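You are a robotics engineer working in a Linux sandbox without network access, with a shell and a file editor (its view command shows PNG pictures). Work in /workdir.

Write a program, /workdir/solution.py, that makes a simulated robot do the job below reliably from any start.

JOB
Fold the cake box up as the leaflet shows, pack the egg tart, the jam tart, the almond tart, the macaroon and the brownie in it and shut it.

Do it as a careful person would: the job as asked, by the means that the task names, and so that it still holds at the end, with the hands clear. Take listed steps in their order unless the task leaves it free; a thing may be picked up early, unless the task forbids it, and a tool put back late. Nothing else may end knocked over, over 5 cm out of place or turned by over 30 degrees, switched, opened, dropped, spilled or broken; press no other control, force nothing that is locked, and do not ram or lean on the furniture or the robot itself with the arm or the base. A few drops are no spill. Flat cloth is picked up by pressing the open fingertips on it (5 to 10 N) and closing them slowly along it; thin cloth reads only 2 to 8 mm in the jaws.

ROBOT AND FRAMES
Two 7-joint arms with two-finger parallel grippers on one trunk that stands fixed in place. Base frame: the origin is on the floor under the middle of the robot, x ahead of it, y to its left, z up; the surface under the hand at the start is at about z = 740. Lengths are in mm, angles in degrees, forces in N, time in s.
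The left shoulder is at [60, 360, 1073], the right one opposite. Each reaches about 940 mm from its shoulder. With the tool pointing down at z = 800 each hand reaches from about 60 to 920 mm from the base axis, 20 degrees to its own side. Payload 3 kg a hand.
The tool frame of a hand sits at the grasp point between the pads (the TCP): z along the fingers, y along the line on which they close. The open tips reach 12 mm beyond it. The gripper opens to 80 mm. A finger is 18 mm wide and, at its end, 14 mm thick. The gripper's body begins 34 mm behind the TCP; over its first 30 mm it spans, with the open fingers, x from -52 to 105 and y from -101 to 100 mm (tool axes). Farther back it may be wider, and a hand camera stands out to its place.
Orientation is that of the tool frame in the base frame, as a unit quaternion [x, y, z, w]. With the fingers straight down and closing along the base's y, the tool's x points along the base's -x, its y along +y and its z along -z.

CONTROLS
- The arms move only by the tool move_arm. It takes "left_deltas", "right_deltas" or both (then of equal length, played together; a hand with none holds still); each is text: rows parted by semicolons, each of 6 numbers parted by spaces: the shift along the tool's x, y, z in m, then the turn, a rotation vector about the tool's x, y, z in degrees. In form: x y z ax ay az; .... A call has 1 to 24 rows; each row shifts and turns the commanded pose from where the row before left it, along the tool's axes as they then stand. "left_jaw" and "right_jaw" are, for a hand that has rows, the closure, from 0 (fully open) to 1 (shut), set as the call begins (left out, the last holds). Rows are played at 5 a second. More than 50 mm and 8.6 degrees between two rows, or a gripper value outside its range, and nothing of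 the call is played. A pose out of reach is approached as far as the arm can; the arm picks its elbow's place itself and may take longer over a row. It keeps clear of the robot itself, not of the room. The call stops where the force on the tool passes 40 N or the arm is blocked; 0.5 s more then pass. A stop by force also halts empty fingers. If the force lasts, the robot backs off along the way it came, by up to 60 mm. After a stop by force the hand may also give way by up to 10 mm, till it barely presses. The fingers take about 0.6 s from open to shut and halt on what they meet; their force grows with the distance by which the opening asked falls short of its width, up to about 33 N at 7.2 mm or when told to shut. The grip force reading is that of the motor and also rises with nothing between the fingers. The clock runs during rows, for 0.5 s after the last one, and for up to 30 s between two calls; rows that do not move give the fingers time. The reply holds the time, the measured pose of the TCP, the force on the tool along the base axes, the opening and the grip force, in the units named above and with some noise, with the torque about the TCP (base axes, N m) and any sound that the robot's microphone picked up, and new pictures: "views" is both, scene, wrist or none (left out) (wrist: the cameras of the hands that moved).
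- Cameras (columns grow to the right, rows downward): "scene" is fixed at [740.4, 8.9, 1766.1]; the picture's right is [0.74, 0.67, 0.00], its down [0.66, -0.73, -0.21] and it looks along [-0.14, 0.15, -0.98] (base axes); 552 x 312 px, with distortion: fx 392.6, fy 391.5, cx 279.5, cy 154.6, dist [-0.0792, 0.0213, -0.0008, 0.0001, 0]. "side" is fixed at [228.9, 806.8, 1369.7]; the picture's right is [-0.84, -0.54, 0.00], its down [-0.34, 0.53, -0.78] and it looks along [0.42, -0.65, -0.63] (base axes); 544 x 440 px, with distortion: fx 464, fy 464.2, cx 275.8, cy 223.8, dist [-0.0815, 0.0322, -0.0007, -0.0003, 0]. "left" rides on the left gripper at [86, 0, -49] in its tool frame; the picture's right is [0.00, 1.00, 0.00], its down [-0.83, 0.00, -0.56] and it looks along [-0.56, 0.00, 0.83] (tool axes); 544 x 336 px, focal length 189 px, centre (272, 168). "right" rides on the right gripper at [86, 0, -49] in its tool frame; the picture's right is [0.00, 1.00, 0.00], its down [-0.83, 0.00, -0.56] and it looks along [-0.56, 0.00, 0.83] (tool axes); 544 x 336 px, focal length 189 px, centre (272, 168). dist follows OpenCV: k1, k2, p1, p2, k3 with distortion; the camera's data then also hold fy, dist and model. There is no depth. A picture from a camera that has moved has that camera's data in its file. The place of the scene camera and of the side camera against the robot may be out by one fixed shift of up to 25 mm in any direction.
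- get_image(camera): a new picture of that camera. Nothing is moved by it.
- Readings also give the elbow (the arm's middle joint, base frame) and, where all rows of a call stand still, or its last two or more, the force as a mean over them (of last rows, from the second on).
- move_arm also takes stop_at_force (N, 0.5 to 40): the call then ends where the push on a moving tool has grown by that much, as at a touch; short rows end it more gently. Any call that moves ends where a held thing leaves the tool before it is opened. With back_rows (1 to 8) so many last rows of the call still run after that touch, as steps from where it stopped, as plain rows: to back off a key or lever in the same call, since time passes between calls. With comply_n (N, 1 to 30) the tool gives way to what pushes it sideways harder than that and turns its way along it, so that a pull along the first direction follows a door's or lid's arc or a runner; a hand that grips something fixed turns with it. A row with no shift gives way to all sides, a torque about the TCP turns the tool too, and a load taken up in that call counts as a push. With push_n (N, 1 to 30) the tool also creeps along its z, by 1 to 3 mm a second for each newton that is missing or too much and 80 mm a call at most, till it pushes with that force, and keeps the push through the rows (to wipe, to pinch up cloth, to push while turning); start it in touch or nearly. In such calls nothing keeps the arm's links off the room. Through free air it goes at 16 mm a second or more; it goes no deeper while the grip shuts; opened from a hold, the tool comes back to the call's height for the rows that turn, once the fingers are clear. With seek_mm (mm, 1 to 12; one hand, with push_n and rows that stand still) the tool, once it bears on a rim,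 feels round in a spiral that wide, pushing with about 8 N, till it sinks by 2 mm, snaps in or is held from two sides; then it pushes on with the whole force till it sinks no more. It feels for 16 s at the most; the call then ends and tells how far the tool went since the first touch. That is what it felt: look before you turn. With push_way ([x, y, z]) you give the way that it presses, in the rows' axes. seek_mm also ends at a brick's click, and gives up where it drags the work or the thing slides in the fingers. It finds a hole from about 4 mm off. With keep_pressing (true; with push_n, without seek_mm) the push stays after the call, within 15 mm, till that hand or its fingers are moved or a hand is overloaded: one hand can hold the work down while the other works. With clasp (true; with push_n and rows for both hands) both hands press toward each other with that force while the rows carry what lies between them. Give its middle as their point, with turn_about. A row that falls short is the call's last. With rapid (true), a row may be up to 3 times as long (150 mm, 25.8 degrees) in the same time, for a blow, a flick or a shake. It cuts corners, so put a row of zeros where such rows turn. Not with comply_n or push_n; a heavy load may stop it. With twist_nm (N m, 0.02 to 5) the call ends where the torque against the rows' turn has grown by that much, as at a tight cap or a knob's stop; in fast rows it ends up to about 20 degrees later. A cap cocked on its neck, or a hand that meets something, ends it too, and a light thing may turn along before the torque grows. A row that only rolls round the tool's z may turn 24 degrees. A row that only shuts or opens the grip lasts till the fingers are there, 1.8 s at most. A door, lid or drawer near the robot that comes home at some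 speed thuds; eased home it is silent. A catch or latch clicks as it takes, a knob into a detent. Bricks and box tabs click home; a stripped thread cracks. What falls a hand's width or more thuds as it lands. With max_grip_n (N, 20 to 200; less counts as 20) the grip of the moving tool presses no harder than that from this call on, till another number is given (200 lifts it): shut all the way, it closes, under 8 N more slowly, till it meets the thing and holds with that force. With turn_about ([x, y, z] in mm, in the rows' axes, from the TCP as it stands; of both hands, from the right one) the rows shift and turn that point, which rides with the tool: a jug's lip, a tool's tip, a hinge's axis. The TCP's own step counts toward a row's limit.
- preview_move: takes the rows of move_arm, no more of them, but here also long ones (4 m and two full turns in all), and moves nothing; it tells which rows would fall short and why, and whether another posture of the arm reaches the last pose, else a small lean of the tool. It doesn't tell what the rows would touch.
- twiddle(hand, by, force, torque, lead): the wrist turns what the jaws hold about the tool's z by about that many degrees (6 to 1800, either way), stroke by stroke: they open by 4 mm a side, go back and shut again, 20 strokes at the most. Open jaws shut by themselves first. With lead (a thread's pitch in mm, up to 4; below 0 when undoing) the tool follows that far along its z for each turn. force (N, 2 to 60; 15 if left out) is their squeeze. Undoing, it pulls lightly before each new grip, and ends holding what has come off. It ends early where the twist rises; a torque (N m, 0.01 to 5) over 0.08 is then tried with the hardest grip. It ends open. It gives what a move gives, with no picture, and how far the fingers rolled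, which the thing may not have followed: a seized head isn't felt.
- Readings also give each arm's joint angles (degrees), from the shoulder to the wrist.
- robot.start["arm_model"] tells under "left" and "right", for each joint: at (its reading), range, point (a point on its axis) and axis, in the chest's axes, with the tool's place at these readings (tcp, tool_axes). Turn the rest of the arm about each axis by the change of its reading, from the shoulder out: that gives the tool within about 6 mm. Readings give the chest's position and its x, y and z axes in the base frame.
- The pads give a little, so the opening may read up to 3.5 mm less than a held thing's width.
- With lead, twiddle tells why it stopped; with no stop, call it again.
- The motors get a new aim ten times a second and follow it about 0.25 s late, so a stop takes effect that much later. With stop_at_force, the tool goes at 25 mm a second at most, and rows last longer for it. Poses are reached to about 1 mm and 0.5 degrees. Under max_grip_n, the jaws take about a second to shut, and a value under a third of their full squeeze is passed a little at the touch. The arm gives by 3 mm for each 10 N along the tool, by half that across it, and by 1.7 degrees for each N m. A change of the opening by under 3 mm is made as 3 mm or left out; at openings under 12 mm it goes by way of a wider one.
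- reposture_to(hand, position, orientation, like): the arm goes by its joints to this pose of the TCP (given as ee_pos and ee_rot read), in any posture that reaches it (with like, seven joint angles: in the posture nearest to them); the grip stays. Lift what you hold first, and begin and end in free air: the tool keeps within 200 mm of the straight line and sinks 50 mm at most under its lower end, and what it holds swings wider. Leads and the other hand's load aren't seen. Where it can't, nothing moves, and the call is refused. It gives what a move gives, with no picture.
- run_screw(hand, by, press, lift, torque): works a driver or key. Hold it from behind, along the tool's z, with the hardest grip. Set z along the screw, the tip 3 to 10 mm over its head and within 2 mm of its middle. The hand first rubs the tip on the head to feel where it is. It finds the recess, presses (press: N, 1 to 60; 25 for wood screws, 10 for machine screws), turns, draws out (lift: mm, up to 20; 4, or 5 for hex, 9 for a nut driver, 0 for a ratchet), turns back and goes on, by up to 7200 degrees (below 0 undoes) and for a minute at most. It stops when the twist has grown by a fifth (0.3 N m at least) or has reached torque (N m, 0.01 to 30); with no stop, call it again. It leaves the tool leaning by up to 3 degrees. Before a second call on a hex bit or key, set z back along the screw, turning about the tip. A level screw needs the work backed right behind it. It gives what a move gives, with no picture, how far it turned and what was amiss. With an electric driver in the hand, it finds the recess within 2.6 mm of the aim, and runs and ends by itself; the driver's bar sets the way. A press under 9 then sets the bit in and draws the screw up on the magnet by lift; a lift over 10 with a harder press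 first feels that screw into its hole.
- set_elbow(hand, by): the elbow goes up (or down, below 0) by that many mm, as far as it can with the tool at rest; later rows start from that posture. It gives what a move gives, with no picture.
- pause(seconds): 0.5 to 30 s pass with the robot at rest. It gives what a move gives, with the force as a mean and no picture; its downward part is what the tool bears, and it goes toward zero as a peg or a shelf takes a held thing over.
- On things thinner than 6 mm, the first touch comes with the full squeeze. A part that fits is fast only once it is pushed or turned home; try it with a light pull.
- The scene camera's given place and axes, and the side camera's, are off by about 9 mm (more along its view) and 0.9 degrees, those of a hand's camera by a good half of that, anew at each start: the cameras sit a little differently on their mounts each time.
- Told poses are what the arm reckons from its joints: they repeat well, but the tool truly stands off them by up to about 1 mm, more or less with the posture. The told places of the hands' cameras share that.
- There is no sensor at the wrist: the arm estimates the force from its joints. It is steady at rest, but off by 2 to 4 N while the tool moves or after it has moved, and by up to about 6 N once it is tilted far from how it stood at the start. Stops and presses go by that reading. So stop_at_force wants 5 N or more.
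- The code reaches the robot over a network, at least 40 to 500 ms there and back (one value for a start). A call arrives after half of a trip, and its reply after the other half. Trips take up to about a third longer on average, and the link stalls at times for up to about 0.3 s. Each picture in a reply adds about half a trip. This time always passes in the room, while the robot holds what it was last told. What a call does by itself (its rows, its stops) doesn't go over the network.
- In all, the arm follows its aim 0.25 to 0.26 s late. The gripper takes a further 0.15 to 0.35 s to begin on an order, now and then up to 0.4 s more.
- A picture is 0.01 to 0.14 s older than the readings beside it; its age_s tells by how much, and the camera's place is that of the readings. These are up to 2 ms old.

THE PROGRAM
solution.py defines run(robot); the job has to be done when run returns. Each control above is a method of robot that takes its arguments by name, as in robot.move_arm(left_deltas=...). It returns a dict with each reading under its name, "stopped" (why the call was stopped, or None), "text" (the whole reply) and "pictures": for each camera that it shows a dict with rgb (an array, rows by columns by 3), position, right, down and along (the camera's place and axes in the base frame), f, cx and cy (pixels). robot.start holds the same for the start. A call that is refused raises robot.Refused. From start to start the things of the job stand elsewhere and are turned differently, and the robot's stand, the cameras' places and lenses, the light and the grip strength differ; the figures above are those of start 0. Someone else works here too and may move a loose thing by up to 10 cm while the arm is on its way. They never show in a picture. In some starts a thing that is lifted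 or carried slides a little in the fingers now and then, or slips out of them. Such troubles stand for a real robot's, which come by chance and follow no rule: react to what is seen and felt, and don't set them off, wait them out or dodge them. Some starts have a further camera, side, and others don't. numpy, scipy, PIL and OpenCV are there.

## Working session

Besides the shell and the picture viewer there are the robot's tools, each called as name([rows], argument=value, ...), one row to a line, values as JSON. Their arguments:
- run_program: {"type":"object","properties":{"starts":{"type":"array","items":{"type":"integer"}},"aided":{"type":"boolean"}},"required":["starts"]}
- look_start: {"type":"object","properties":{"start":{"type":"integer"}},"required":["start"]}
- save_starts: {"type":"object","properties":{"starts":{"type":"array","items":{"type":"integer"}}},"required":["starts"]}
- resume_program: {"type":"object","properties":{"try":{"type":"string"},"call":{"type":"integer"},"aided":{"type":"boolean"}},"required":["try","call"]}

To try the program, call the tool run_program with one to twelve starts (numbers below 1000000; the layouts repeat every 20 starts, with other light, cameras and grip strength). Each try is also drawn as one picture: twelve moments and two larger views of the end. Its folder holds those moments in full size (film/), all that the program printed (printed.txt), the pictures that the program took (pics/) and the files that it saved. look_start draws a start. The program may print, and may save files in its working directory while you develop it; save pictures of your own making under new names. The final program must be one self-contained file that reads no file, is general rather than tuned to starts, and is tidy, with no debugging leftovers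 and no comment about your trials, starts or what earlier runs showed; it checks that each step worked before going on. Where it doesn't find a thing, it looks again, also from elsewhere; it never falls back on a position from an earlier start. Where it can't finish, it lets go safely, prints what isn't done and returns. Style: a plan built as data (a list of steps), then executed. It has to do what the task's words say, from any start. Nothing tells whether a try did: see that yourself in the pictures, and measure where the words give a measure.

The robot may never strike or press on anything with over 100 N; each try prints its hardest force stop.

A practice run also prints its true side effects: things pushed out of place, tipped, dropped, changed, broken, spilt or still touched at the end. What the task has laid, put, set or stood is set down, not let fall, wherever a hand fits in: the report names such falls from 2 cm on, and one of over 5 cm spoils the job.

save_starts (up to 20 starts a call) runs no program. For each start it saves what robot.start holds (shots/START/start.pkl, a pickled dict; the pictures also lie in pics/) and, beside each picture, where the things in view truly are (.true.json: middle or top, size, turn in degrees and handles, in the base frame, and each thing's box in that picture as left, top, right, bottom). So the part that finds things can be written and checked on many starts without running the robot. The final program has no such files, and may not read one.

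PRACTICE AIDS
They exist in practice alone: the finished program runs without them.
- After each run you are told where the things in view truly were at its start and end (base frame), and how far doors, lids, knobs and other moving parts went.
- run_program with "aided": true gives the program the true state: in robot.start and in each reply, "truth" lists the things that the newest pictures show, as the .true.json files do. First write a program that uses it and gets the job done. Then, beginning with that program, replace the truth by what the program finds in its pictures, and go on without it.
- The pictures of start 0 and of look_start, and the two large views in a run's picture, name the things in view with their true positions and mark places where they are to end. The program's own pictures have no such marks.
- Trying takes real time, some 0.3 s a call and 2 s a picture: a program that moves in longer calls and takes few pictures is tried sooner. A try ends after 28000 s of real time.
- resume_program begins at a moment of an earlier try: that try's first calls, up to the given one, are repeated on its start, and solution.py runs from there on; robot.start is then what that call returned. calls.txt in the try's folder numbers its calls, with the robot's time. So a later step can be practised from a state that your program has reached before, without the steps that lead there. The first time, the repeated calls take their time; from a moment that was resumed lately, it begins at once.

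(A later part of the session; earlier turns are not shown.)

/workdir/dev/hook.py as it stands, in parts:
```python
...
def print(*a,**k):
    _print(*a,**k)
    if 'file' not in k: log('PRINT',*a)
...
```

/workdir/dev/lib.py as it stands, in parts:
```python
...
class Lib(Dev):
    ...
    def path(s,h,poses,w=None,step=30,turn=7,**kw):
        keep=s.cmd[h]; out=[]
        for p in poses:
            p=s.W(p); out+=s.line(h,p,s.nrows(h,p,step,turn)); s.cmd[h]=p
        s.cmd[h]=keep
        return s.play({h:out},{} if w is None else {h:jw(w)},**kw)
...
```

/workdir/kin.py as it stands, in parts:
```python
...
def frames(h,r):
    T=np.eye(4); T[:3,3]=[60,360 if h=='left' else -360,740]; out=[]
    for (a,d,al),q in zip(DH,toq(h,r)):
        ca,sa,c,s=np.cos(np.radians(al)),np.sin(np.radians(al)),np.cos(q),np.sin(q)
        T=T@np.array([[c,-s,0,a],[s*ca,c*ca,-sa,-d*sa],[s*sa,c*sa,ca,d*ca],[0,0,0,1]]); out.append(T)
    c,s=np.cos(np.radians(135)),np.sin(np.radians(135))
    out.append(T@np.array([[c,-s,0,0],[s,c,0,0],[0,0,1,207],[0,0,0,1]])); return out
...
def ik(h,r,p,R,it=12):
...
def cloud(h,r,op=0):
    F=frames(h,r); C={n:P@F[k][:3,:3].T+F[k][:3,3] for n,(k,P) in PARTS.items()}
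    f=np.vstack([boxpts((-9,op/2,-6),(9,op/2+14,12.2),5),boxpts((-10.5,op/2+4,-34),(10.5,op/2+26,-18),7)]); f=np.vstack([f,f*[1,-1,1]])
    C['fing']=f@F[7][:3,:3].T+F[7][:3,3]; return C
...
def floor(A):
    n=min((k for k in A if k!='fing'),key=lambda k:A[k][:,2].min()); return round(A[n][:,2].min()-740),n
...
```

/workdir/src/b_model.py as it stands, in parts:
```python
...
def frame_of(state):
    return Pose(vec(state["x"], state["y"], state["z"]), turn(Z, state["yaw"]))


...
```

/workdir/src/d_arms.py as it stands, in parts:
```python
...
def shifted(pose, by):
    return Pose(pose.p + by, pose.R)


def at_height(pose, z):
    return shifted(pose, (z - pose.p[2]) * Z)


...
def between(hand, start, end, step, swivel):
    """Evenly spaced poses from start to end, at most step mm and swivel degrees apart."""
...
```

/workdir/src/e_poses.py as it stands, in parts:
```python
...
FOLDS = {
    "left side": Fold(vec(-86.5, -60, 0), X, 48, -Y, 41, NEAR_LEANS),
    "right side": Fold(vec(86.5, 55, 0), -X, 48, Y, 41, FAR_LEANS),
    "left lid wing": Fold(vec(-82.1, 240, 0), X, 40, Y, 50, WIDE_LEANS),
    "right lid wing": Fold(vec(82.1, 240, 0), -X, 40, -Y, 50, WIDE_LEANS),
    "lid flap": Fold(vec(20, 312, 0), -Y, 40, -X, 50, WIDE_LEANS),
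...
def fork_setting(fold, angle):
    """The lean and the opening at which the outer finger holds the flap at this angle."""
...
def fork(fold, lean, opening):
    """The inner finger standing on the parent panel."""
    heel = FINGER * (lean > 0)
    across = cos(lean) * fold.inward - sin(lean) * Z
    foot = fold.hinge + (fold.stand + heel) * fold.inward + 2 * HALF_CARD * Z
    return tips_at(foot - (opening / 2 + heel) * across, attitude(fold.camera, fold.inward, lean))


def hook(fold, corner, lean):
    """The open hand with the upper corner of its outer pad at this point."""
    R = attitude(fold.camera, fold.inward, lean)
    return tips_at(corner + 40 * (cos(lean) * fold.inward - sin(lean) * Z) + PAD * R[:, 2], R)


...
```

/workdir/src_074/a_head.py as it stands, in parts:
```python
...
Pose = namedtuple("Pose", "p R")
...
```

```bash
cd /workdir && ./lg 075_start108 2 170 | awk '/^STEP 3 /{exit} {print}' | grep -v drive_over; ./lg 075_start108 23 170
```

```text
STEP 2 call 63 t125 fold up the right side
 64 t130 l park:834<fold_right_side:1132 n13 p[0.6 235.3 188.7] F[0.3 0.1 1.4] o0/27 
 65 t132 r pinch:855<fold_right_side:1133 n8 p[-87.7 -35.3 83.5] F[-0. 0.1 0.1] o54/0 
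 66 t134 r pinch:856<fold_right_side:1133 n4 p[-87.3 -20.2 40.4] F[-1. 0.3 0.2] o54/0 
 67 t136 r pinch:858<fold_right_side:1133 n4 p[-87.6 -20.3 41.2] F[-1.7 -1.2 4.9] o3/35 
 68 t137 r heave:870<slide:883<fold_right_side:1134 n1 p[-87.3 -20.3 41.8] F[-1.3 0.1 0.1] o3/35 
 69 t139 r slide:886<fold_right_side:1134 n9 p[-87.6 -19.9 42.5] F[0.1 0.2 -0.6] o3/35 
 70 t143 l picture:919<look:931 n16 p[-42.8 230.6 165.8] F[0.3 1.7 0.6] o0/27 
 71 t143 pic left picture:921<look:931<fold_right_side:1136
LOOK est [437.6, 110.0] -0.1 LS=90 agree 0.80 cpu 0.2
 72 t148 l fold_right_side:1143 n15 p[112.5 53.6 112.5] F[1. 1.6 0.5] o80/0 
 73 t150 r fold_right_side:1144 n6 p[-95.9 -20.4 30.5] F[-0.1 0.6 1.2] o3/35 
 74 t152 l fold_right_side:1145 n5 p[113.4 53.3 41.9] F[2.3 2.1 0.5] o80/0 
 75 t153 l fold_right_side:1146 n5 p[92.4 55.3 43.8] F[9.9 3.7 2.5] o80/0 
 76 t155 r fold_right_side:1147 n3 p[-96.4 -20.8 33.7] F[-8.5 -1.4 0.6] o3/35 
 77 t156 r unpinch:890<fold_right_side:1148 n1 p[-92.1 -19.7 35.8] F[-0.7 0.4 -0.3] o40/0 
 78 t158 r unpinch:891<fold_right_side:1148 n3 p[-99.1 -40.8 90.9] F[-0.4 1.4 -0.4] o40/0 
 79 t160 r park:834<fold_right_side:1149 n8 p[0.2 -235.1 190.9] F[0.1 0.5 -0.3] o40/0 
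 80 t162 l lift_hooked:1053<fold_right_side:1150 n6 p[85.5 53.3 26.1] F[1.1 0.4 1.1] o80/0 
 81 t166 l bear_down:847<lift_hooked:1055<fold_right_side:1150 n12 p[83.7 53.4 13.7] F[0.1 -0.4 15.8] o80/0 
 102 t198 l picture:919<look:931 n14 p[-43.6 0.2 165.9] F[0.8 1.3 0.1] o72/0 
 103 t198 pic left picture:921<look:931<look_at:952
 104 t200 l picture:919<look:931 n3 p[58.4 0.2 165.4] F[0.7 0.5 0.2] o72/0 
 105 t200 pic left picture:921<look:931<look_at:952
LOOK est [423.1, 106.7] 1.8 LS=77 agree 0.95 cpu 0.6
PRINT Could not fold up the right side: the right side is not up
 106 t205 l park:834<let_go:898 n13 p[-1.1 234.6 188.2] F[0.5 0.5 1. ] o72/0 
 107 t208 l picture:919<look:931 n14 p[-27.4 0.1 165.8] F[1. 1.5 0.5] o72/0 
 108 t208 pic left picture:921<look:931<look_at:952
 109 t210 l picture:919<look:931 n3 p[72.7 0.1 164.7] F[-0.5 0.5 0.1] o72/0 
 110 t210 pic left picture:921<look:931<look_at:952
LOOK est [423.0, 106.5] 1.8 LS=77 agree 0.95 cpu 0.6
 111 t215 l park:834<fold_right_side:1132 n14 p[-1.2 234.2 189.2] F[0.7 -0.3 -0.4] o72/0 
 112 t217 r pinch:855<fold_right_side:1133 n8 p[-87.3 -35.3 82. ] F[-0.4 0.7 0.3] o54/0 
 113 t219 r pinch:856<fold_right_side:1133 n4 p[-86.8 -20.9 39.3] F[0.6 0.3 -0.1] o54/0 
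 114 t222 r pinch:858<fold_right_side:1133 n4 p[-86.9 -20.8 40. ] F[0.9 1.3 1.1] o3/35 
 115 t222 r heave:870<slide:883<fold_right_side:1134 n1 p[-87.1 -20.9 41. ] F[0.8 0.6 -0.4] o3/35 
 116 t224 r slide:886<fold_right_side:1134 n2 p[-87.6 -20. 40.6] F[0.4 0.5 -0.7] o3/35 
 117 t227 l picture:919<look:931 n13 p[-42.7 230.8 164.4] F[1.7 -0.1 0.3] o72/0 
 118 t227 pic left picture:921<look:931<fold_right_side:1136
LOOK est [437.7, 111.7] 0.2 LS=90 agree 0.81 cpu 0.2
 119 t232 l fold_right_side:1143 n15 p[112. 53.8 110.6] F[0.8 2.2 0.2] o80/0 
 120 t234 r fold_right_side:1144 n6 p[-96.5 -22.1 29.5] F[-0.2 -0.8 1.2] o3/35 
 121 t236 l fold_right_side:1145 n5 p[112.4 53.4 41. ] F[1.4 0.5 0. ] o80/0 
 122 t237 l fold_right_side:1146 n5 p[87.8 54. 41.1] F[0.3 0.8 -0.7] o80/0 
 123 t239 r fold_right_side:1147 n3 p[-92.6 -22.2 33.9] F[0.1 -0.3 -0.7] o3/35 
 124 t240 r unpinch:890<fold_right_side:1148 n1 p[-92.5 -22.3 33.8] F[0.5 -0.1 -0.7] o40/0 
 125 t242 r unpinch:891<fold_right_side:1148 n3 p[-100.2 -42.4 89.9] F[0. 0.7 -1.5] o40/0 
 126 t244 r park:834<fold_right_side:1149 n8 p[0.8 -234.7 189.8] F[-0.5 -0.2 -0.2] o40/0 
 127 t246 l lift_hooked:1053<fold_right_side:1150 n6 p[84.9 54.3 24.3] F[0.3 0.8 -1.4] o80/0 
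 128 t250 l bear_down:847<lift_hooked:1055<fold_right_side:1150 n12 p[84. 54.7 13.5] F[-2.3 -0.1 17.5] o80/0 
 149 t283 l picture:919<look:931 n14 p[-44.5 0.2 164.7] F[0.6 0.4 -0.3] o73/0 
 150 t283 pic left picture:921<look:931<look_at:952
 151 t285 l picture:919<look:931 n3 p[57. -0.4 164.6] F[-0.6 0.9 -0.4] o73/0 
 152 t285 pic left picture:921<look:931<look_at:952
LOOK est [431.5, 109.8] 0.9 LS=77 RS=53 agree 0.94 cpu 0.6
STEP 23 call 575 t1116 shut the lid
 576 t1118 r pinch:855<prop_lid:1475 n5 p[-87.2 -31.6 84.2] F[1.1 -0.1 -0.8] o54/0 
 577 t1120 r pinch:856<prop_lid:1475<swing_lid:1485 n4 p[-87.1 -24.9 40.1] F[0.2 -1. -1.1] o54/0 
 578 t1122 r pinch:858<prop_lid:1475<swing_lid:1485 n4 p[-87.1 -24.8 39.8] F[-0.1 -0.6 -1.3] o3/35 
 579 t1128 l prop_lid:1477<swing_lid:1485 n24 p[-10.7 343.9 123.5] F[1.2 -1.7 0.9] o0/26 
 580 t1130 l prop_lid:1477<swing_lid:1485 n5 p[-12.1 357.3 51.9] F[1.8 -1. -0.6] o0/25 
 581 t1132 r prop_lid:1478<swing_lid:1485<shut:1512 n6 p[-87.3 -32.8 51.5] F[0.8 1. -1.8] o2/35 
 582 t1134 l prop_lid:1479<swing_lid:1485<shut:1512 n7 p[-12.1 301.8 46.2] F[1.5 2.2 1.1] o0/25 
 583 t1136 r set_down:876<prop_lid:1480<swing_lid:1485 n6 p[-85.7 -30.8 51.5] F[1.6 -1.6 1.2] o2/35 STOP stopped in row 5 (right hand): the force on the tool changed by a
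 584 t1137 r set_down:879<prop_lid:1480<swing_lid:1485 n4 p[-85.8 -25.7 52.1] F[1.7 -5.7 4.1] o2/35 
 585 t1139 r unpinch:890<prop_lid:1481<swing_lid:1485 n1 p[-86.1 -26.2 52. ] F[1.6 -1.6 -0.1] o40/0 
 586 t1141 r unpinch:891<prop_lid:1481<swing_lid:1485 n3 p[-87. -33.7 110.7] F[0.4 -0.3 -0.1] o40/0 
 587 t1146 r swing_lid:1488<shut:1512 n24 p[-22.9 -86.6 113.9] F[1.6 1. -2.4] o60/0 
 588 t1148 r swing_lid:1488<shut:1512 n6 p[-12.3 -95.7 71.3] F[1.3 1.6 -2.2] o60/0 
 589 t1152 r bear_down:847<swing_lid:1489<shut:1512 n11 p[-13.2 -97. 57. ] F[1.9 1.6 3.4] o60/0 
 590 t1157 l swing_lid:1490<shut:1512 n24 p[-11.3 152.3 179.5] F[1.1 0.6 0.9] o0/26 
 591 t1162 l swing_lid:1490<shut:1512 n20 p[-11.1 75.4 75.1] F[2. 0.2 0.1] o0/25 
 592 t1165 l swing_lid:1492<shut:1512 n13 p[-11.5 74.8 77.6] F[0.2 0.1 -0.7] o0/25 
 593 t1168 l swing_lid:1493<shut:1512 n4 p[-11.7 74.8 77.7] F[0.2 0.1 -0.6] o80/0 
 594 t1170 l swing_lid:1494<shut:1512 n7 p[-11.3 66.4 70.7] F[1.5 0.8 1.6] o80/0 
 595 t1171 r swing_lid:1495<shut:1512 n3 p[-12.5 -96.1 66.4] F[2.2 2.8 -2.2] o60/0 
 596 t1173 r swing_lid:1496<shut:1512 n4 p[-12.9 -160. 94.9] F[3. 3.6 -1.1] o60/0 
 597 t1179 r park:834<swing_lid:1497 n24 p[-1.4 -225.2 176.3] F[1.5 0.6 -1.6] o60/0 
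 598 t1180 r park:834<swing_lid:1497 n4 p[0.3 -236.9 187.2] F[2.2 -0.8 -0.9] o60/0 
 599 t1183 l shut:1516 n4 p[-11.7 63.5 66. ] F[1.1 0.2 0.4] o80/0 
 600 t1184 r tuck_flap:1501<shut:1518 n4 p[-0.3 -183.3 75.3] F[1.8 0.5 -0.7] o0/25 
 601 t1186 r tuck_flap:1502<shut:1518 n2 p[0.5 -125.5 83.9] F[2.1 -0.1 -0.4] o0/25 
 602 t1188 r tuck_flap:1503<shut:1518 n10 p[0.2 -89.2 71.5] F[1.8 0.3 -1.1] o0/25 
 603 t1190 l tuck_flap:1504<shut:1518 n6 p[-11.7 60.6 63.2] F[0.7 0.1 -1.5] o80/0 
 604 t1192 r tuck_flap:1505<shut:1518 n4 p[0.5 -103.4 72.7] F[1.5 0.9 -1.6] o0/25 
 605 t1194 r tuck_flap:1506<shut:1518 n3 p[-0.4 -183.5 96.3] F[1.6 1.4 -1.5] o0/24 
 606 t1197 l shut:1519 n12 p[-11.7 56.2 55.2] F[0.6 0.1 0.1] o80/0 
 607 t1199 l shut:1520 n6 p[-11.6 62.4 114.6] F[0.5 0.2 -0.1] o80/0 
 608 t1201 r park:834<measure_lid:1527 n6 p[-1.1 -329.4 190.1] F[1.1 0.9 -0.9] o0/24 
 609 t1203 l measure_lid:1528<shut:1521 n5 p[-11.8 62.2 268.9] F[0.7 0.7 -2.1] o80/0 
 610 t1204 l picture:919<measure_lid:1529 n1 p[-44.1 56.6 268.4] F[0.9 -0.1 -1.4] o80/0 
 611 t1204 pic left picture:921<measure_lid:1529<shut:1521
 612 t1206 l picture:919<measure_lid:1529 n4 p[-45.1 -56.1 269.8] F[0.2 1.6 0.5] o80/0 
 613 t1206 pic left picture:921<measure_lid:1529<shut:1521
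LID elevation 0.0 tru None None tiltNone 
 614 t1210 l measure_lid:1536<shut:1521 n10 p[0.7 234.6 269.7] F[0.1 -0.8 -1.8] o80/0 
 615 t1215 l park:834<measure_lid:1537 n14 p[1.2 234.3 190.5] F[2. 0.4 0.3] o80/0 
PRINT Could not shut the lid: the lid is not shut
 616 t1216 r park:834<let_go:898 n3 p[0.5 -235.6 189.4] F[1. -1.2 -1. ] o0/24 
 617 t1218 r park:834<measure_lid:1527 n3 p[0.2 -329.6 190.4] F[0.7 0.4 -1.2] o0/24 
 618 t1219 l measure_lid:1528 n3 p[0.6 235. 269.4] F[1.5 1.7 -0.7] o80/0 
 619 t1223 l picture:919<measure_lid:1529 n14 p[-44.5 56. 270.4] F[0.1 2. 0. ] o80/0 
 620 t1223 pic left picture:921<measure_lid:1529
 621 t1225 l picture:919<measure_lid:1529 n4 p[-45. -55.5 270. ] F[0.6 0.2 0.5] o80/0 
 622 t1225 pic left picture:921<measure_lid:1529
LID elevation 0.0 tru None None tiltNone 
 623 t1227 l picture:919<look:931 n4 p[-44.6 -85.1 165.5] F[2.4 0.6 2. ] o80/0 
 624 t1227 pic left picture:921<look:931<measure_lid:1534
LOOK est [560.8, 83.5] -0.8 FW=89 IW=98 LB=91 LF=90 LW=92 LS=90 FL=68 RB=88 RF=90 RW=91 RS=90 WT=82 agree 0.70 cpu 0.8
 625 t1231 l measure_lid:1536 n12 p[0.3 235.2 269.3] F[0.6 -0.5 0.7] o80/0 
 626 t1235 l park:834<measure_lid:1537 n14 p[1. 235.2 188.5] F[0.4 0.9 0. ] o80/0 
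 627 t1238 r pinch:855<prop_lid:1475 n10 p[-86.6 -31. 84.6] F[0.2 0.4 -0.5] o54/0 
 628 t1240 r pinch:856<prop_lid:1475<swing_lid:1485 n4 p[-86.8 -24.6 40.7] F[0.6 -0.1 -0.7] o54/0 
 629 t1242 r pinch:858<prop_lid:1475<swing_lid:1485 n4 p[-87.1 -24.5 40.6] F[0.1 -0.7 -0.5] o3/35 
 630 t1249 l prop_lid:1477<swing_lid:1485 n24 p[-11. 343.2 123.6] F[1.3 -0.5 0.3] o0/27 
 631 t1251 l prop_lid:1477<swing_lid:1485 n5 p[-12.8 357.1 52.6] F[0.8 0. 0.1] o0/27 
 632 t1253 r prop_lid:1478<swing_lid:1485<shut:1512 n6 p[-86.7 -33.2 52.7] F[0.6 1.3 -1.7] o3/35 
 633 t1256 l prop_lid:1479<swing_lid:1485<shut:1512 n7 p[-13. 301.5 46.2] F[1.9 0.6 0.6] o0/26 
 634 t1258 r set_down:876<prop_lid:1480<swing_lid:1485 n6 p[-86.2 -24.6 41.4] F[-0.4 0.5 -1.1] o3/35 
 635 t1259 r unpinch:890<prop_lid:1481<swing_lid:1485 n1 p[-86.7 -24.6 41.3] F[-0.9 0.3 -0.5] o40/0 
 636 t1261 r unpinch:891<prop_lid:1481<swing_lid:1485 n3 p[-86.9 -33.4 100.1] F[1. -0.1 -1.2] o40/0 
 637 t1266 r swing_lid:1488<shut:1512 n24 p[-23.2 -86.7 114.2] F[1.9 1.6 -1.4] o60/0 
 638 t1268 r swing_lid:1488<shut:1512 n6 p[-12.8 -95.7 72.4] F[1.6 1.6 -2.1] o60/0 
 639 t1271 r bear_down:847<swing_lid:1489<shut:1512 n11 p[-12.8 -96.9 64.4] F[-0.2 0.4 20.9] o60/1 
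 640 t1277 l swing_lid:1490<shut:1512 n24 p[-12.8 142. 173.1] F[2.3 1.3 0.3] o0/28 
 641 t1282 l swing_lid:1490<shut:1512 n23 p[-12.4 74.7 76.9] F[0.4 4. 0.7] o0/27 
 642 t1286 l swing_lid:1492<shut:1512 n13 p[-12.1 72.9 78.8] F[2.7 1.2 1.9] o0/27 
 643 t1288 l swing_lid:1493<shut:1512 n4 p[-12.3 73.5 78.3] F[0.6 2. 0.6] o80/0 
 644 t1290 l swing_lid:1494<shut:1512 n7 p[-12.1 65.5 72.1] F[2.5 0.1 0.7] o80/0 
 645 t1292 r swing_lid:1495<shut:1512 n3 p[-12.1 -95.7 67.4] F[2.1 1.6 -2.1] o60/0 
 646 t1293 r swing_lid:1496<shut:1512 n4 p[-12.7 -159.5 97. ] F[2.5 1.6 -2.8] o60/0 
 647 t1299 r park:834<swing_lid:1497 n24 p[-1.6 -224.1 178.1] F[0.7 -0.4 -0.4] o60/0 
 648 t1301 r park:834<swing_lid:1497 n4 p[0. -234.8 189.2] F[1.2 0.3 -0.3] o60/0 
 649 t1302 l shut:1516 n4 p[-12. 61.5 68.2] F[2.3 1. 0.3] o80/0 
 650 t1304 r tuck_flap:1501<shut:1518 n4 p[-0.8 -183.7 75.6] F[1.2 1.2 -1.6] o0/22 
 651 t1306 r tuck_flap:1502<shut:1518 n2 p[0.6 -126. 84.3] F[0.8 0.6 -0.5] o0/23 
 652 t1308 r tuck_flap:1503<shut:1518 n10 p[-0.1 -89.9 72.4] F[1. -0.9 -1.5] o0/22 
 653 t1310 l tuck_flap:1504<shut:1518 n6 p[-12. 59. 65.1] F[0.1 5.4 2. ] o80/0 
 654 t1312 r tuck_flap:1505<shut:1518 n4 p[-0.2 -103.7 73.6] F[1.5 1.1 -1.8] o0/22 
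 655 t1313 r tuck_flap:1506<shut:1518 n3 p[0.4 -183.9 96.4] F[0.5 1.5 -1. ] o0/23 
 656 t1317 l shut:1519 n12 p[-12.4 54.5 57.1] F[1. 0.6 2.6] o80/0 
 657 t1319 l shut:1520 n6 p[-12.3 60.6 116. ] F[1.5 0.5 -0.6] o80/0 
 658 t1321 r park:834<measure_lid:1527 n6 p[-0.8 -331. 189.4] F[1.8 -0.1 -1. ] o0/22 
 659 t1322 l measure_lid:1528<shut:1521 n5 p[-11.8 61. 269.8] F[1.3 1.1 -0.9] o80/0 
 660 t1324 l picture:919<measure_lid:1529 n1 p[-45.3 55.5 270.1] F[1.6 1.3 -0.4] o80/0 
 661 t1324 pic left picture:921<measure_lid:1529<shut:1521
 662 t1326 l picture:919<measure_lid:1529 n4 p[-44.9 -56. 269.5] F[-0. 0.3 -1.9] o80/0 
 663 t1326 pic left picture:921<measure_lid:1529<shut:1521
LID elevation 181.0 tru None None tiltNone 
 664 t1330 l measure_lid:1536<shut:1521 n10 p[0.2 234.2 271.1] F[0.4 0.2 -1. ] o80/0 
 665 t1334 l park:834<measure_lid:1537 n14 p[0.8 234.6 190.8] F[0.6 0.1 0. ] o80/0 
PRINT done, calls 665
```

View /workdir/runs/075_start108/film.png

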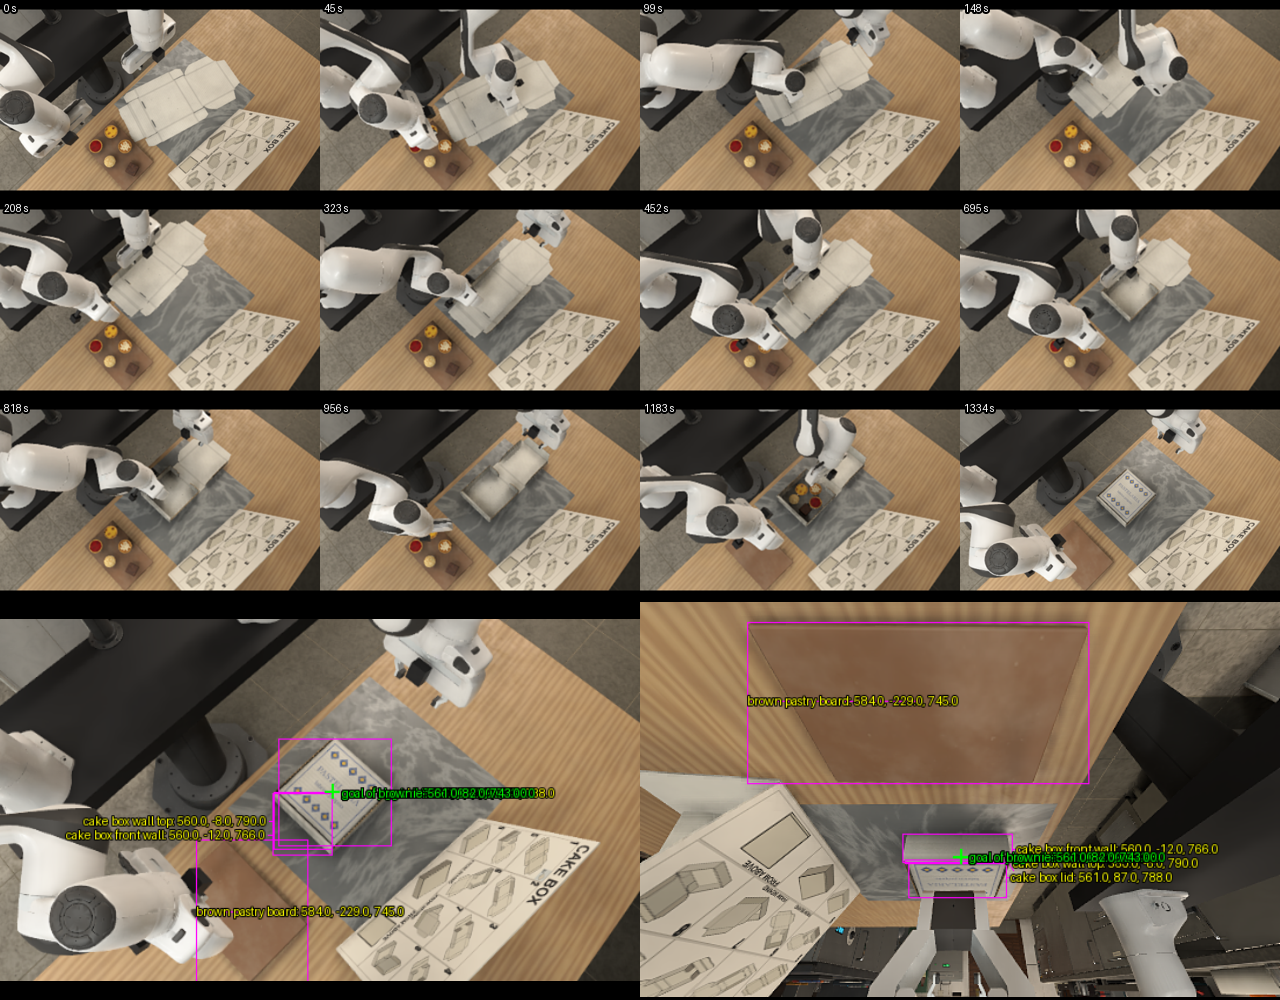

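```bash
cd /workdir && grep -h "bear_down.*swing_lid" runs/07[45]_start*/log.txt runs/06[67]_start*/log.txt | sed 's/.*F\[/F[/; s/ q\[.*//' | tr '\n' ' '; echo; for d in runs/075_start* runs/074_start*; do echo $(basename $d) $(grep -o "'egg tart': array([^)]*)" $d/log.txt | head -1) $(grep -m1 "SPOT egg" $d/log.txt | cut -c1-100); done; ./lg 075_start106 10 150 | awk '/^STEP 14 /{exit} {print}'
```

```text
F[-0.1 -0.4 22.3] o60/0 F[ 1.  -1.8 19. ] o60/0 F[-0.2 -2.6 22. ] o60/0 F[-4.3 -1.3 24.5] o60/0 F[-0.8 -0.9 19.5] o60/0 F[-2.3 -0.  19.1] o60/0 F[ 1.6 -5.3 25. ] o60/0 F[-0.6 -0.3 21.6] o60/0 F[-2.3 -3.3 23.7] o60/0 F[-1.9 -1.  22.5] o60/1 F[ 0.2 -2.  21.1] o60/0 F[ 0.3 -2.5 21.4] o60/0 F[1.9 1.6 3.4] o60/0 F[-0.2  0.4 20.9] o60/1 F[-1.4  1.  20.1] o60/0 F[ 0.4 -1.2 20.6] o60/0 F[-1.  -2.3 18.7] o60/0 F[ 1.2 -0.2 17.3] o60/0 F[-1.2 -0.9 26.1] o60/0 F[-0.3 -0.4 23. ] o60/0 F[-2.3 -6.2 22.5] o60/1 F[ 1.4  0.2 22. ] o60/0 F[-2.  -3.8 22.6] o60/0 F[ 2.1 -2.5 26.2] o60/0 F[ 1.4 -1.  22.9] o60/0 F[ 2.2 -0.9  2.5] o60/0 F[ 3.6 -0.5  4.2] o60/0 F[ 4.2 -0.3  2. ] o60/0 F[ 1.5 -2.2 19.3] o60/1 
075_start100 'egg tart': array([519.7, -35. , 750. ]) SPOT egg tart [519.7 -34.8 750. -0. ] tru None None None
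075_start101 'egg tart': array([571.3, -26. , 749.9]) SPOT egg tart [570.6 -25.4 750. -0. ] tru None None None
075_start102 'egg tart': array([497.3, -35.8, 749.9]) SPOT egg tart [496.6 -35.5 750. -0. ] tru None None None
075_start103 'egg tart': array([515.9, -87.4, 749.8])
075_start104 'egg tart': array([ 579. , -124.8, 749.8]) SPOT egg tart [ 578.7 -125. 750. -0. ] tru None None None
075_start105 'egg tart': array([564.6, 10.1, 749.8]) SPOT egg tart [565.2 10.1 750. -0. ] tru None None None
075_start106 'egg tart': array([491.2, -48.8, 749.9])
075_start107 'egg tart': array([613. , -75.8, 749.8]) SPOT egg tart [611.7 -76.1 750. -0. ] tru None None None
075_start108 'egg tart': array([ 500. , -185.1, 749.9]) SPOT egg tart [ 500.6 -187.3 750. -0. ] tru None None None
075_start109 'egg tart': array([609.2, -38.1, 749.9]) SPOT egg tart [609.1 -38.2 750. -0. ] tru None None None
074_start14 'egg tart': array([ 772.9, -255.8, 750. ]) SPOT egg tart [ 772.9 -252.4 750. -0. ] tru [775.0, -253.0, 761.0] 97.0 0
074_start15 'egg tart': array([549.1, -31.6, 749.9]) SPOT egg tart [548.8 -31.7 750. -0. ] tru [548.0, -30.0, 761.0] -91.0 0
074_start16 'egg tart': array([ 564.6, -135. , 749.8]) SPOT egg tart [ 563.7 -135.9 750. 0. ] tru [565.0, -138.0, 761.0] -90.0 0
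074_start17 'egg tart': array([ 506. , -132.2, 749.8]) SPOT egg tart [ 505.8 -128.4 750. -0. ] tru [508.0, -130.0, 761.0] -93.0 0
074_start18 'egg tart': array([ 750.3, -205.4, 749.9]) SPOT egg tart [ 750. -207.1 750. 0. ] tru [751.0, -206.0, 761.0] 94.0 0
074_start19 'egg tart': array([ 522. , -187.1, 750. ]) SPOT egg tart [ 521.5 -185.5 750. -0. ] tru [523.0, -186.0, 761.0] -90.0 0
STEP 10 call 234 t434 fold up the front wall
 235 t439 l pinch:855<raise_front:1218 n16 p[-86.4 56.7 78.2] F[-1.5 -1.6 0.2] o54/0 
 236 t440 l pinch:856<raise_front:1218 n4 p[-87. 34.8 40. ] F[-1.3 -1.2 -0.9] o54/0 
 237 t442 l pinch:858<raise_front:1218 n4 p[-86.5 34.9 40. ] F[-1.8 -1. -1. ] o3/37 
 238 t443 l heave:870<slide:883<raise_front:1219 n1 p[-86.5 35. 41. ] F[-1.7 -0.9 -1.1] o3/37 
 239 t444 l slide:886<raise_front:1219 n1 p[-86.6 34.9 41.1] F[-2.2 -1.1 -1.4] o3/37 
 240 t447 l heave:870<raise_front:1220 n11 p[-86.9 35.1 104.2] F[-2. -0.7 -2.1] o3/38 
 241 t452 r raise_front:1221 n24 p[-58.2 -227.5 120.5] F[-1.2 0.4 -0.6] o0/29 
 242 t454 r raise_front:1221 n4 p[-62.8 -226.8 62.5] F[-1.7 0.4 -0.8] o0/28 
 243 t456 r raise_front:1222 n7 p[-63.1 -190.3 27.2] F[-1. 1.2 -0.9] o0/29 
 244 t459 l set_down:876<heave:869<raise_front:1223 n13 p[-85.5 35.3 40.3] F[-1.5 0.4 0.6] o3/37 
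 245 t460 l heave:870<raise_front:1223 n1 p[-85.5 35.1 39.8] F[-1.7 -3.9 17.8] o3/37 
 246 t464 r raise_front:1225 n18 p[-62.4 -112.6 89. ] F[-1.6 0. -0.9] o0/28 
 247 t469 r raise_front:1229 n20 p[-44.9 -59.5 66.8] F[-6.1 -0.7 4.5] o0/29 
 248 t470 r raise_front:1229 n5 p[-38.7 -57.6 58.1] F[-2.4 3.6 6.2] o0/28 
 249 t472 r raise_front:1229 n5 p[-36.1 -61.3 44.3] F[-1.6 3.7 2.1] o0/29 
 250 t474 r raise_front:1234 n9 p[-41. -97.8 99.2] F[-0.6 1.8 -1.8] o0/29 
 251 t476 r raise_front:1236 n6 p[-40.6 -167.7 128.9] F[-0.7 1.5 -1.5] o0/29 
 252 t482 r park:834<raise_front:1237 n24 p[-4.8 -227.4 183. ] F[-0.8 0.2 -0.7] o0/29 
 253 t483 r park:834<raise_front:1237 n3 p[-0. -235.2 190.3] F[-1.4 -0.3 -1.2] o0/29 
 254 t485 l unpinch:890<raise_front:1238 n1 p[-85.2 36. 39.6] F[-1.4 0.2 -1.2] o40/0 
 255 t486 l unpinch:891<raise_front:1238 n3 p[-86.2 65.2 85.4] F[-1.7 0.3 -1.8] o40/0 
 256 t490 l picture:919<look:931 n15 p[-44.5 0.7 164.1] F[-0.1 -1.4 -0.9] o40/0 
 257 t490 pic left picture:921<look:931<look_at_front:1247
LOOK est [540.0, 254.0] 0.7 FW=50 IW=15 LB=89 LF=82 LS=84 RB=88 RF=81 RS=81 WT=53 agree 0.78 cpu 0.2
FLAT 0.15
STEP 11 call 257 t490 slide the tray next to the pastries
 258 t491 r park:834<move_to_pastries:1255 n4 p[0.6 -367.9 190.2] F[-1.2 0.2 -0.7] o0/29 
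 259 t495 l pinch:855<move_to_pastries:1256 n15 p[-87.1 51. 83.8] F[-1.5 -0.4 -1.1] o54/0 
 260 t496 l pinch:856<move_to_pastries:1256 n4 p[-87.4 35.8 41.2] F[-0.7 0.4 -0.2] o54/0 
 261 t498 l pinch:858<move_to_pastries:1256 n4 p[-87.4 35.3 41.2] F[-0.7 0.3 -0.7] o3/37 
 262 t499 l heave:870<slide:883<move_to_pastries:1257 n1 p[-87.5 35.4 41.9] F[-0.7 0.5 -1.2] o3/37 
 263 t503 l slide:886<move_to_pastries:1257 n14 p[-87.8 35. 41.8] F[-0.1 -0.2 -1. ] o3/37 
 264 t504 l unpinch:890<move_to_pastries:1258 n1 p[-88.3 34.7 41.8] F[-0.4 -0.9 -1.2] o40/0 
 265 t505 l unpinch:891<move_to_pastries:1258 n3 p[-87.5 55.4 98.4] F[-0.3 -1. -1.4] o40/0 
 266 t509 l picture:919<look:931 n15 p[-45.9 -0.1 164.8] F[-0.8 -0.9 -0.3] o40/0 
 267 t509 pic left picture:921<look:931<look_at_front:1247
LOOK est [557.2, 121.9] 0.3 FW=50 IW=15 LB=89 LF=82 LS=84 RB=88 RF=81 RS=80 WT=53 agree 0.84 cpu 0.1
STEP 12 call 267 t509 lock the inner wall's tabs
 268 t513 l pinch:855<lock_front:1266 n16 p[-87. 84. 79.3] F[-1.7 0.5 -1.8] o54/0 
 269 t514 l pinch:856<lock_front:1266 n4 p[-86.6 61.3 41.4] F[-2.1 0.2 -1. ] o54/0 
 270 t516 l pinch:858<lock_front:1266 n4 p[-87. 61.5 41.2] F[-2. 0.3 -1.2] o3/37 
 271 t517 l heave:870<lock_front:1267 n1 p[-86.6 61.4 41.2] F[-5.6 -0.1 17.6] o3/37 
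 272 t521 r lock_front:1269 n15 p[-0.3 -176.9 113.1] F[-0.5 0.4 -0.6] o54/0 
 273 t522 r lock_front:1270 n4 p[-0.7 -176.5 67.2] F[-0.5 0. 0.7] o54/0 
 274 t528 r lock_front:1271 n24 p[0.5 -79. 61.7] F[-0.3 -0.9 2.3] o54/0 
 275 t528 r lock_front:1271 n1 p[-0.1 -75.6 58.7] F[0.2 -0.8 3.4] o54/0 
 276 t530 r lock_front:1274 n4 p[-0.4 -69.9 50.4] F[-0.5 0.1 4.7] o46/0 
 277 t531 r lock_front:1274 n3 p[0.3 -71.2 46.2] F[-3.3 -1.6 11.7] o42/2 
 278 t532 r lock_front:1274 n3 p[0.1 -75.1 34.4] F[-1.3 -0.1 2. ] o35/2 
 279 t534 r lock_front:1274 n2 p[-0. -77.8 30.3] F[-0.5 1.2 2.5] o31/0 
 280 t536 r lock_front:1274 n2 p[0.1 -80.2 27.2] F[-0.8 3.3 2.9] o25/1 
 281 t537 r lock_front:1274 n2 p[-0.1 -82.1 26.7] F[-1.1 4.3 7.8] o22/17 
 282 t538 r lock_front:1275 n3 p[0. -87.6 27.5] F[-0.7 -1.5 6.7] o9/37 
 283 t540 r lock_front:1284 n2 p[0.1 -87.1 27.4] F[-0.7 0.1 -1.2] o16/0 
 284 t541 r lock_front:1285 n4 p[-0.4 -88.4 17.8] F[-0.4 3.3 9.1] o16/0 heard: click, click
 285 t543 r lock_front:1286 n4 p[-0.5 -88.1 17.7] F[-0.7 4. 8.4] o9/37 
 286 t545 r lock_front:1289 n2 p[-0.8 -88.2 18. ] F[-0.1 1. -0.2] o30/0 
 287 t547 r lock_front:1290 n5 p[-0.3 -89.4 82.1] F[-0.6 0.2 -1.5] o30/0 
 288 t550 r park:834<lock_front:1291 n15 p[0.1 -235.6 189.9] F[-1.2 -0.1 -1.4] o30/0 
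 289 t552 l unpinch:890<lock_front:1292 n1 p[-85.6 61.6 40.9] F[-2. 1. -1.] o40/0 
 290 t553 l unpinch:891<lock_front:1292 n3 p[-86.5 91.9 86.8] F[-1.4 0.1 -0.5] o40/0 
 291 t557 l picture:919<look:931 n15 p[-45.6 0.1 165. ] F[-0.5 0.2 -1.4] o40/0 
 292 t557 pic left picture:921<look:931<look_at_front:1247
LOOK est [556.7, 121.8] 0.6 FW=50 IW=15 LB=89 LF=82 LS=91 RB=88 RF=81 RS=90 WT=53 agree 0.74 cpu 0.2
STEP 13 call 292 t557 fold up the back wall
 293 t560 l park:834<hold_tray:1303 n13 p[0.3 234.3 190.2] F[-0.9 0.3 -0.6] o40/0 
 294 t563 r pinch:855<hold_tray:1304 n8 p[-88.3 -41.4 82.7] F[-1.4 0.3 -1.2] o54/0 
 295 t564 r pinch:856<hold_tray:1304<raise_back:1311 n4 p[-88.3 -26.3 39.7] F[-0.4 -0.7 -1.3] o54/0 
 296 t566 r pinch:858<hold_tray:1304<raise_back:1311 n4 p[-88.2 -26.4 39.8] F[-0.4 -0.6 -1. ] o3/37 
 297 t567 r heave:870<hold_tray:1305<raise_back:1311 n1 p[-88.1 -26.3 39.7] F[-1.1 -1.1 5.9] o3/37 
 298 t572 l raise_back:1313 n24 p[-44.3 375.9 124.5] F[-1.9 -0.7 -1.1] o0/28 
 299 t574 l raise_back:1313 n5 p[-49.9 393.3 48.1] F[-1.7 -0.9 -0.3] o0/29 
 300 t576 r heave:870<raise_back:1314 n10 p[-88. -26. 93.9] F[-0.4 -0.1 -2.4] o3/38 
 301 t578 l raise_back:1315 n7 p[-50.2 351.4 16.5] F[-2. 0.2 -1.4] o0/29 
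 302 t581 r set_down:876<heave:869<raise_back:1316 n11 p[-88. -26.9 39.9] F[-0.7 0.1 -1.9] o3/37 
 303 t582 r heave:870<raise_back:1316 n1 p[-87.7 -26.6 39.6] F[-5. -3.4 12.4] o3/38 
 304 t588 l raise_back:1317 n24 p[-50.2 210.9 202. ] F[-2.8 0.3 -2.7] o0/29 
 305 t593 l raise_back:1317 n24 p[-50.1 116.9 70.5] F[-1.4 2.4 -1.9] o0/29 
 306 t598 l raise_back:1317 n24 p[-50.1 193. 194.5] F[-3.4 -0.1 -2.5] o0/29 
 307 t602 l raise_back:1317 n15 p[-50.4 345.9 150. ] F[-3. 0. -1.4] o0/28 
 308 t604 l raise_back:1322 n4 p[-50.1 345.8 260.7] F[-3.3 0.4 -2.3] o0/28 
 309 t607 l picture:919<look:931 n16 p[-45.1 209.5 259.4] F[-0.7 -0.7 -0.4] o0/28 
 310 t607 pic left picture:921<look:931<look_at:952
 311 t609 l picture:919<look:931 n3 p[55.5 210.4 260.2] F[-0.6 -0.2 -0.2] o0/29 
 312 t609 pic left picture:921<look:931<look_at:952
LOOK est [558.8, 123.3] 1.9 BW=28 FW=89 IW=98 LB=90 LF=90 LS=90 LID=1 RB=88 RF=90 RS=90 WT=82 agree 0.64 cpu 1.3
```

```bash
cd /workdir && cat > tmp/lw.py <<'E'
import sys,glob,numpy as np
sys.path.insert(0,'/workdir')
import kin
from scipy.optimize import least_squares
exec(''.join(open(f).read() for f in sorted(glob.glob('/workdir/src/[a-g]_*.py'))))
np.set_printoptions(precision=0,suppress=True,linewidth=200)
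def near(p,R,like):
    def f(q):
        T=kin.frames('left',q)[-1]
        return np.r_[(T[:3,3]-p),300*Rotation.from_matrix(R@T[:3,:3].T).as_rotvec(),0.01*(q-like)]
    return least_squares(f,like,bounds=(kin.LO,kin.HI)).x
print(kin.LO,kin.HI)
fold=FOLDS['left lid wing']; rim=fold.hinge-fold.length*fold.inward
under=hook(fold,rim+8*fold.inward+22*Z,-14); way=shifted(under,-22*fold.inward)
for like in ([-40,25,45,140,60,20,-90],[40,25,-45,140,-60,20,0],[-60,30,70,140,80,25,-120],[60,30,-70,140,-80,25,20]):
  print('like',like)
  for bx,by,yaw in ((563,112,1),(507,133,-1),(600,110,0),(570,182,1),(500,80,0),(600,200,-3)):
    p,R=frame_of(dict(x=bx,y=by,z=740,yaw=yaw)); W=lambda P:Pose(p+R@P.p,R@P.R)
    top=W(at_height(way,165)); q=near(*top,np.array(like,float)); q0=q.copy(); E=kin.frames('left',q)[3][:3,3]
    keys=[way,under,hook(fold,fold.hinge-31.5*fold.inward+23*Z,-10),fork(fold,-2,80)]+[fork(fold,*fork_setting(fold,a)) for a in range(35,176,20)]
    Q=[];cur=top
    for k in keys:
        for P in between('left',cur,W(k),8,3): q,e,a=kin.ik('left',q,*P); Q.append(q)
        cur=W(k)
    Q=np.array(Q); print('  ',bx,by,q0,'elbow',E,'min',Q.min(0),'max',Q.max(0),kin.floor(kin.cloud('left',Q[20],80)))
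E
python3 tmp/lw.py
```

```text
[-164.  -99. -164.    6. -164.  -33. -209.] [164.  99. 164. 174. 164. 179. 119.]
like [-40, 25, 45, 140, 60, 20, -90]
   563 112 [ -41.  -13.   50.  163.   32.   14. -110.] elbow [  89.  301. 1393.] min [ -52.  -10.    7.  126. -112.   -1. -109.] max [-19.  34.  54. 164.  30.  51.   9.] (35, 'hand')
   507 133 [ -32.  -20.   41.  170.   44.   16. -124.] elbow [  47.  289. 1391.] min [ -43.  -17.  -29.  136.   17.  -26. -148.] max [  32.   29.   53.  170.   66.   45. -105.] (35, 'hand')
   600 110 [-49.  -5.  53. 157.  13.  13. -98.] elbow [ 125.  334. 1392.] min [-50.  -3. -20. 118. -75. -11. -94.] max [ 10.  38.  52. 157.   7.  55. -22.] (35, 'hand')
   570 182 [ -46.   -9.   43.  161.   30.   14. -120.] elbow [ 106.  327. 1395.] min [ -46.   -7.    1.  125.  -10.  -14. -118.] max [-12.  30.  42. 162.  28.  49. -90.] (35, 'hand')
   500 80 [ -26.  -23.   47.  171.   46.   16. -113.] elbow [  22.  275. 1386.] min [-162.  -44.   47.  117. -160.  -33. -114.] max [-26.  -2. 163. 173.  47.  14.  76.] (35, 'hand')
   600 200 [ -47.   -0.   38.  153.   13.   14. -115.] elbow [ 141.  373. 1389.] min [ -46.    1.    2.  114.   -7.   -8. -113.] max [-10.  36.  36. 153.  11.  54. -96.] (35, 'hand')
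like [40, 25, -45, 140, -60, 20, 0]
   563 112 [ 57. -17. -65. 161. -48.  18. -53.] elbow [  91.  449. 1386.] min [   4.  -14.  -73.  126.  -46.   -8. -184.] max [ 69.  34.  12. 164. 113.  52. -55.] (35, 'hand')
   507 133 [ 42. -26. -59. 168. -57.  21. -55.] elbow [  34.  478. 1376.] min [  42.  -46. -144.  133.  -57.  -33. -208.] max [149.  -1. -60. 172. 112.  18. -54.] (35, 'hand')
   600 110 [ 80. -17. -86. 153. -50.  20. -53.] elbow [ 125.  463. 1376.] min [  84.  -77. -117.  113. -107.   14.  -54.] max [116. -13. -91. 154. -48.  86. -23.] (35, 'hand')
   570 182 [ 58. -21. -77. 158. -51.  20. -62.] elbow [  78.  482. 1375.] min [  60.  -75. -132.  119. -107.    5.  -69.] max [109.  -9. -79. 159. -40.  85. -27.] (35, 'hand')
   500 80 [ 44. -25. -51. 170. -57.  21. -44.] elbow [  44.  466. 1381.] min [-30. -22. -64. 138. -84. -28. -73.] max [ 58.  30.  31. 170. -17.  44. -12.] (35, 'hand')
   600 200 [  39.   -0.  -49.  153.   12.   14. -114.] elbow [ 140.  375. 1389.] min [  -4.    2.  -47.  114.   16.   -1. -171.] max [  38.   39.    4.  152.   77.   55. -111.] (35, 'hand')
like [-60, 30, 70, 140, 80, 25, -120]
   563 112 [ -59.  -20.   72.  160.   53.   20. -125.] elbow [  84.  247. 1378.] min [-131.  -75.   73.  121.   26.    2. -165.] max [ -61.   -4.  146.  163.  107.   83. -106.] (35, 'hand')
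   507 133 [ -48.  -26.   60.  168.   61.   23. -136.] elbow [  44.  235. 1374.] min [ -51.  -23.  -27.  136.   16.  -24. -137.] max [  29.   27.   62.  169.   61.   45. -104.] (35, 'hand')
   600 110 [ -77.  -17.   86.  154.   47.   19. -122.] elbow [ 120.  258. 1377.] min [-114.  -77.   90.  113.   44.   12. -154.] max [ -81.  -12.  119.  154.  107.   86. -121.] (35, 'hand')
   570 182 [ -68.  -15.   69.  159.   48.   19. -133.] elbow [ 111.  281. 1386.] min [ -79.  -12.  -16.  124.  -45.  -16. -131.] max [ -2.  32.  74. 162.  46.  51. -61.] (35, 'hand')
   500 80 [ -40.  -30.   63.  169.   63.   24. -124.] elbow [   8.  222. 1364.] min [-162.  -44.   64.  117. -160.  -33. -127.] max [-40.  -1. 163. 173.  64.  21.  76.] (35, 'hand')
   600 200 [ -71.   -0.   61.  153.   13.   14. -115.] elbow [ 141.  372. 1389.] min [ -69.    2.    3.  114.  -28.   -8. -110.] max [-21.  37.  58. 153.   7.  55. -82.] (35, 'hand')
like [60, 30, -70, 140, -80, 25, 20]
   563 112 [ 67. -26. -77. 159. -63.  26. -43.] elbow [  87.  505. 1364.] min [  69.  -75. -116.  121. -110.   10.  -45.] max [111. -12. -79. 159. -60.  83. -18.] (35, 'hand')
   507 133 [ 51. -33. -69. 167. -68.  28. -48.] elbow [  25.  524. 1353.] min [  52.  -46. -142.  133.  -70.  -33. -208.] max [149.  -1. -71. 171. 112.  26. -44.] (35, 'hand')
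   600 110 [ 82. -27. -89. 152. -62.  27. -45.] elbow [ 121.  512. 1356.] min [  84.  -77. -115.  113. -108.   24.  -48.] max [116. -25. -92. 151. -63.  86. -24.] (35, 'hand')
   570 182 [ 63. -30. -83. 157. -64.  27. -54.] elbow [  65.  529. 1352.] min [  65.  -75. -116.  119. -109.   18.  -53.] max [105. -23. -86. 157. -64.  85. -31.] (35, 'hand')
   500 80 [ 55. -32. -64. 168. -68.  29. -37.] elbow [  43.  515. 1360.] min [-30. -29. -70. 138. -70. -28. -73.] max [ 61.  30.  31. 168. -17.  44. -32.] (35, 'hand')
   600 200 [ 75. -34. -95. 147. -63.  31. -61.] elbow [  94.  556. 1332.] min [  77.  -78. -115.  109. -104.   29.  -60.] max [110. -34. -97. 147. -65.  89. -43.] (35, 'hand')
```

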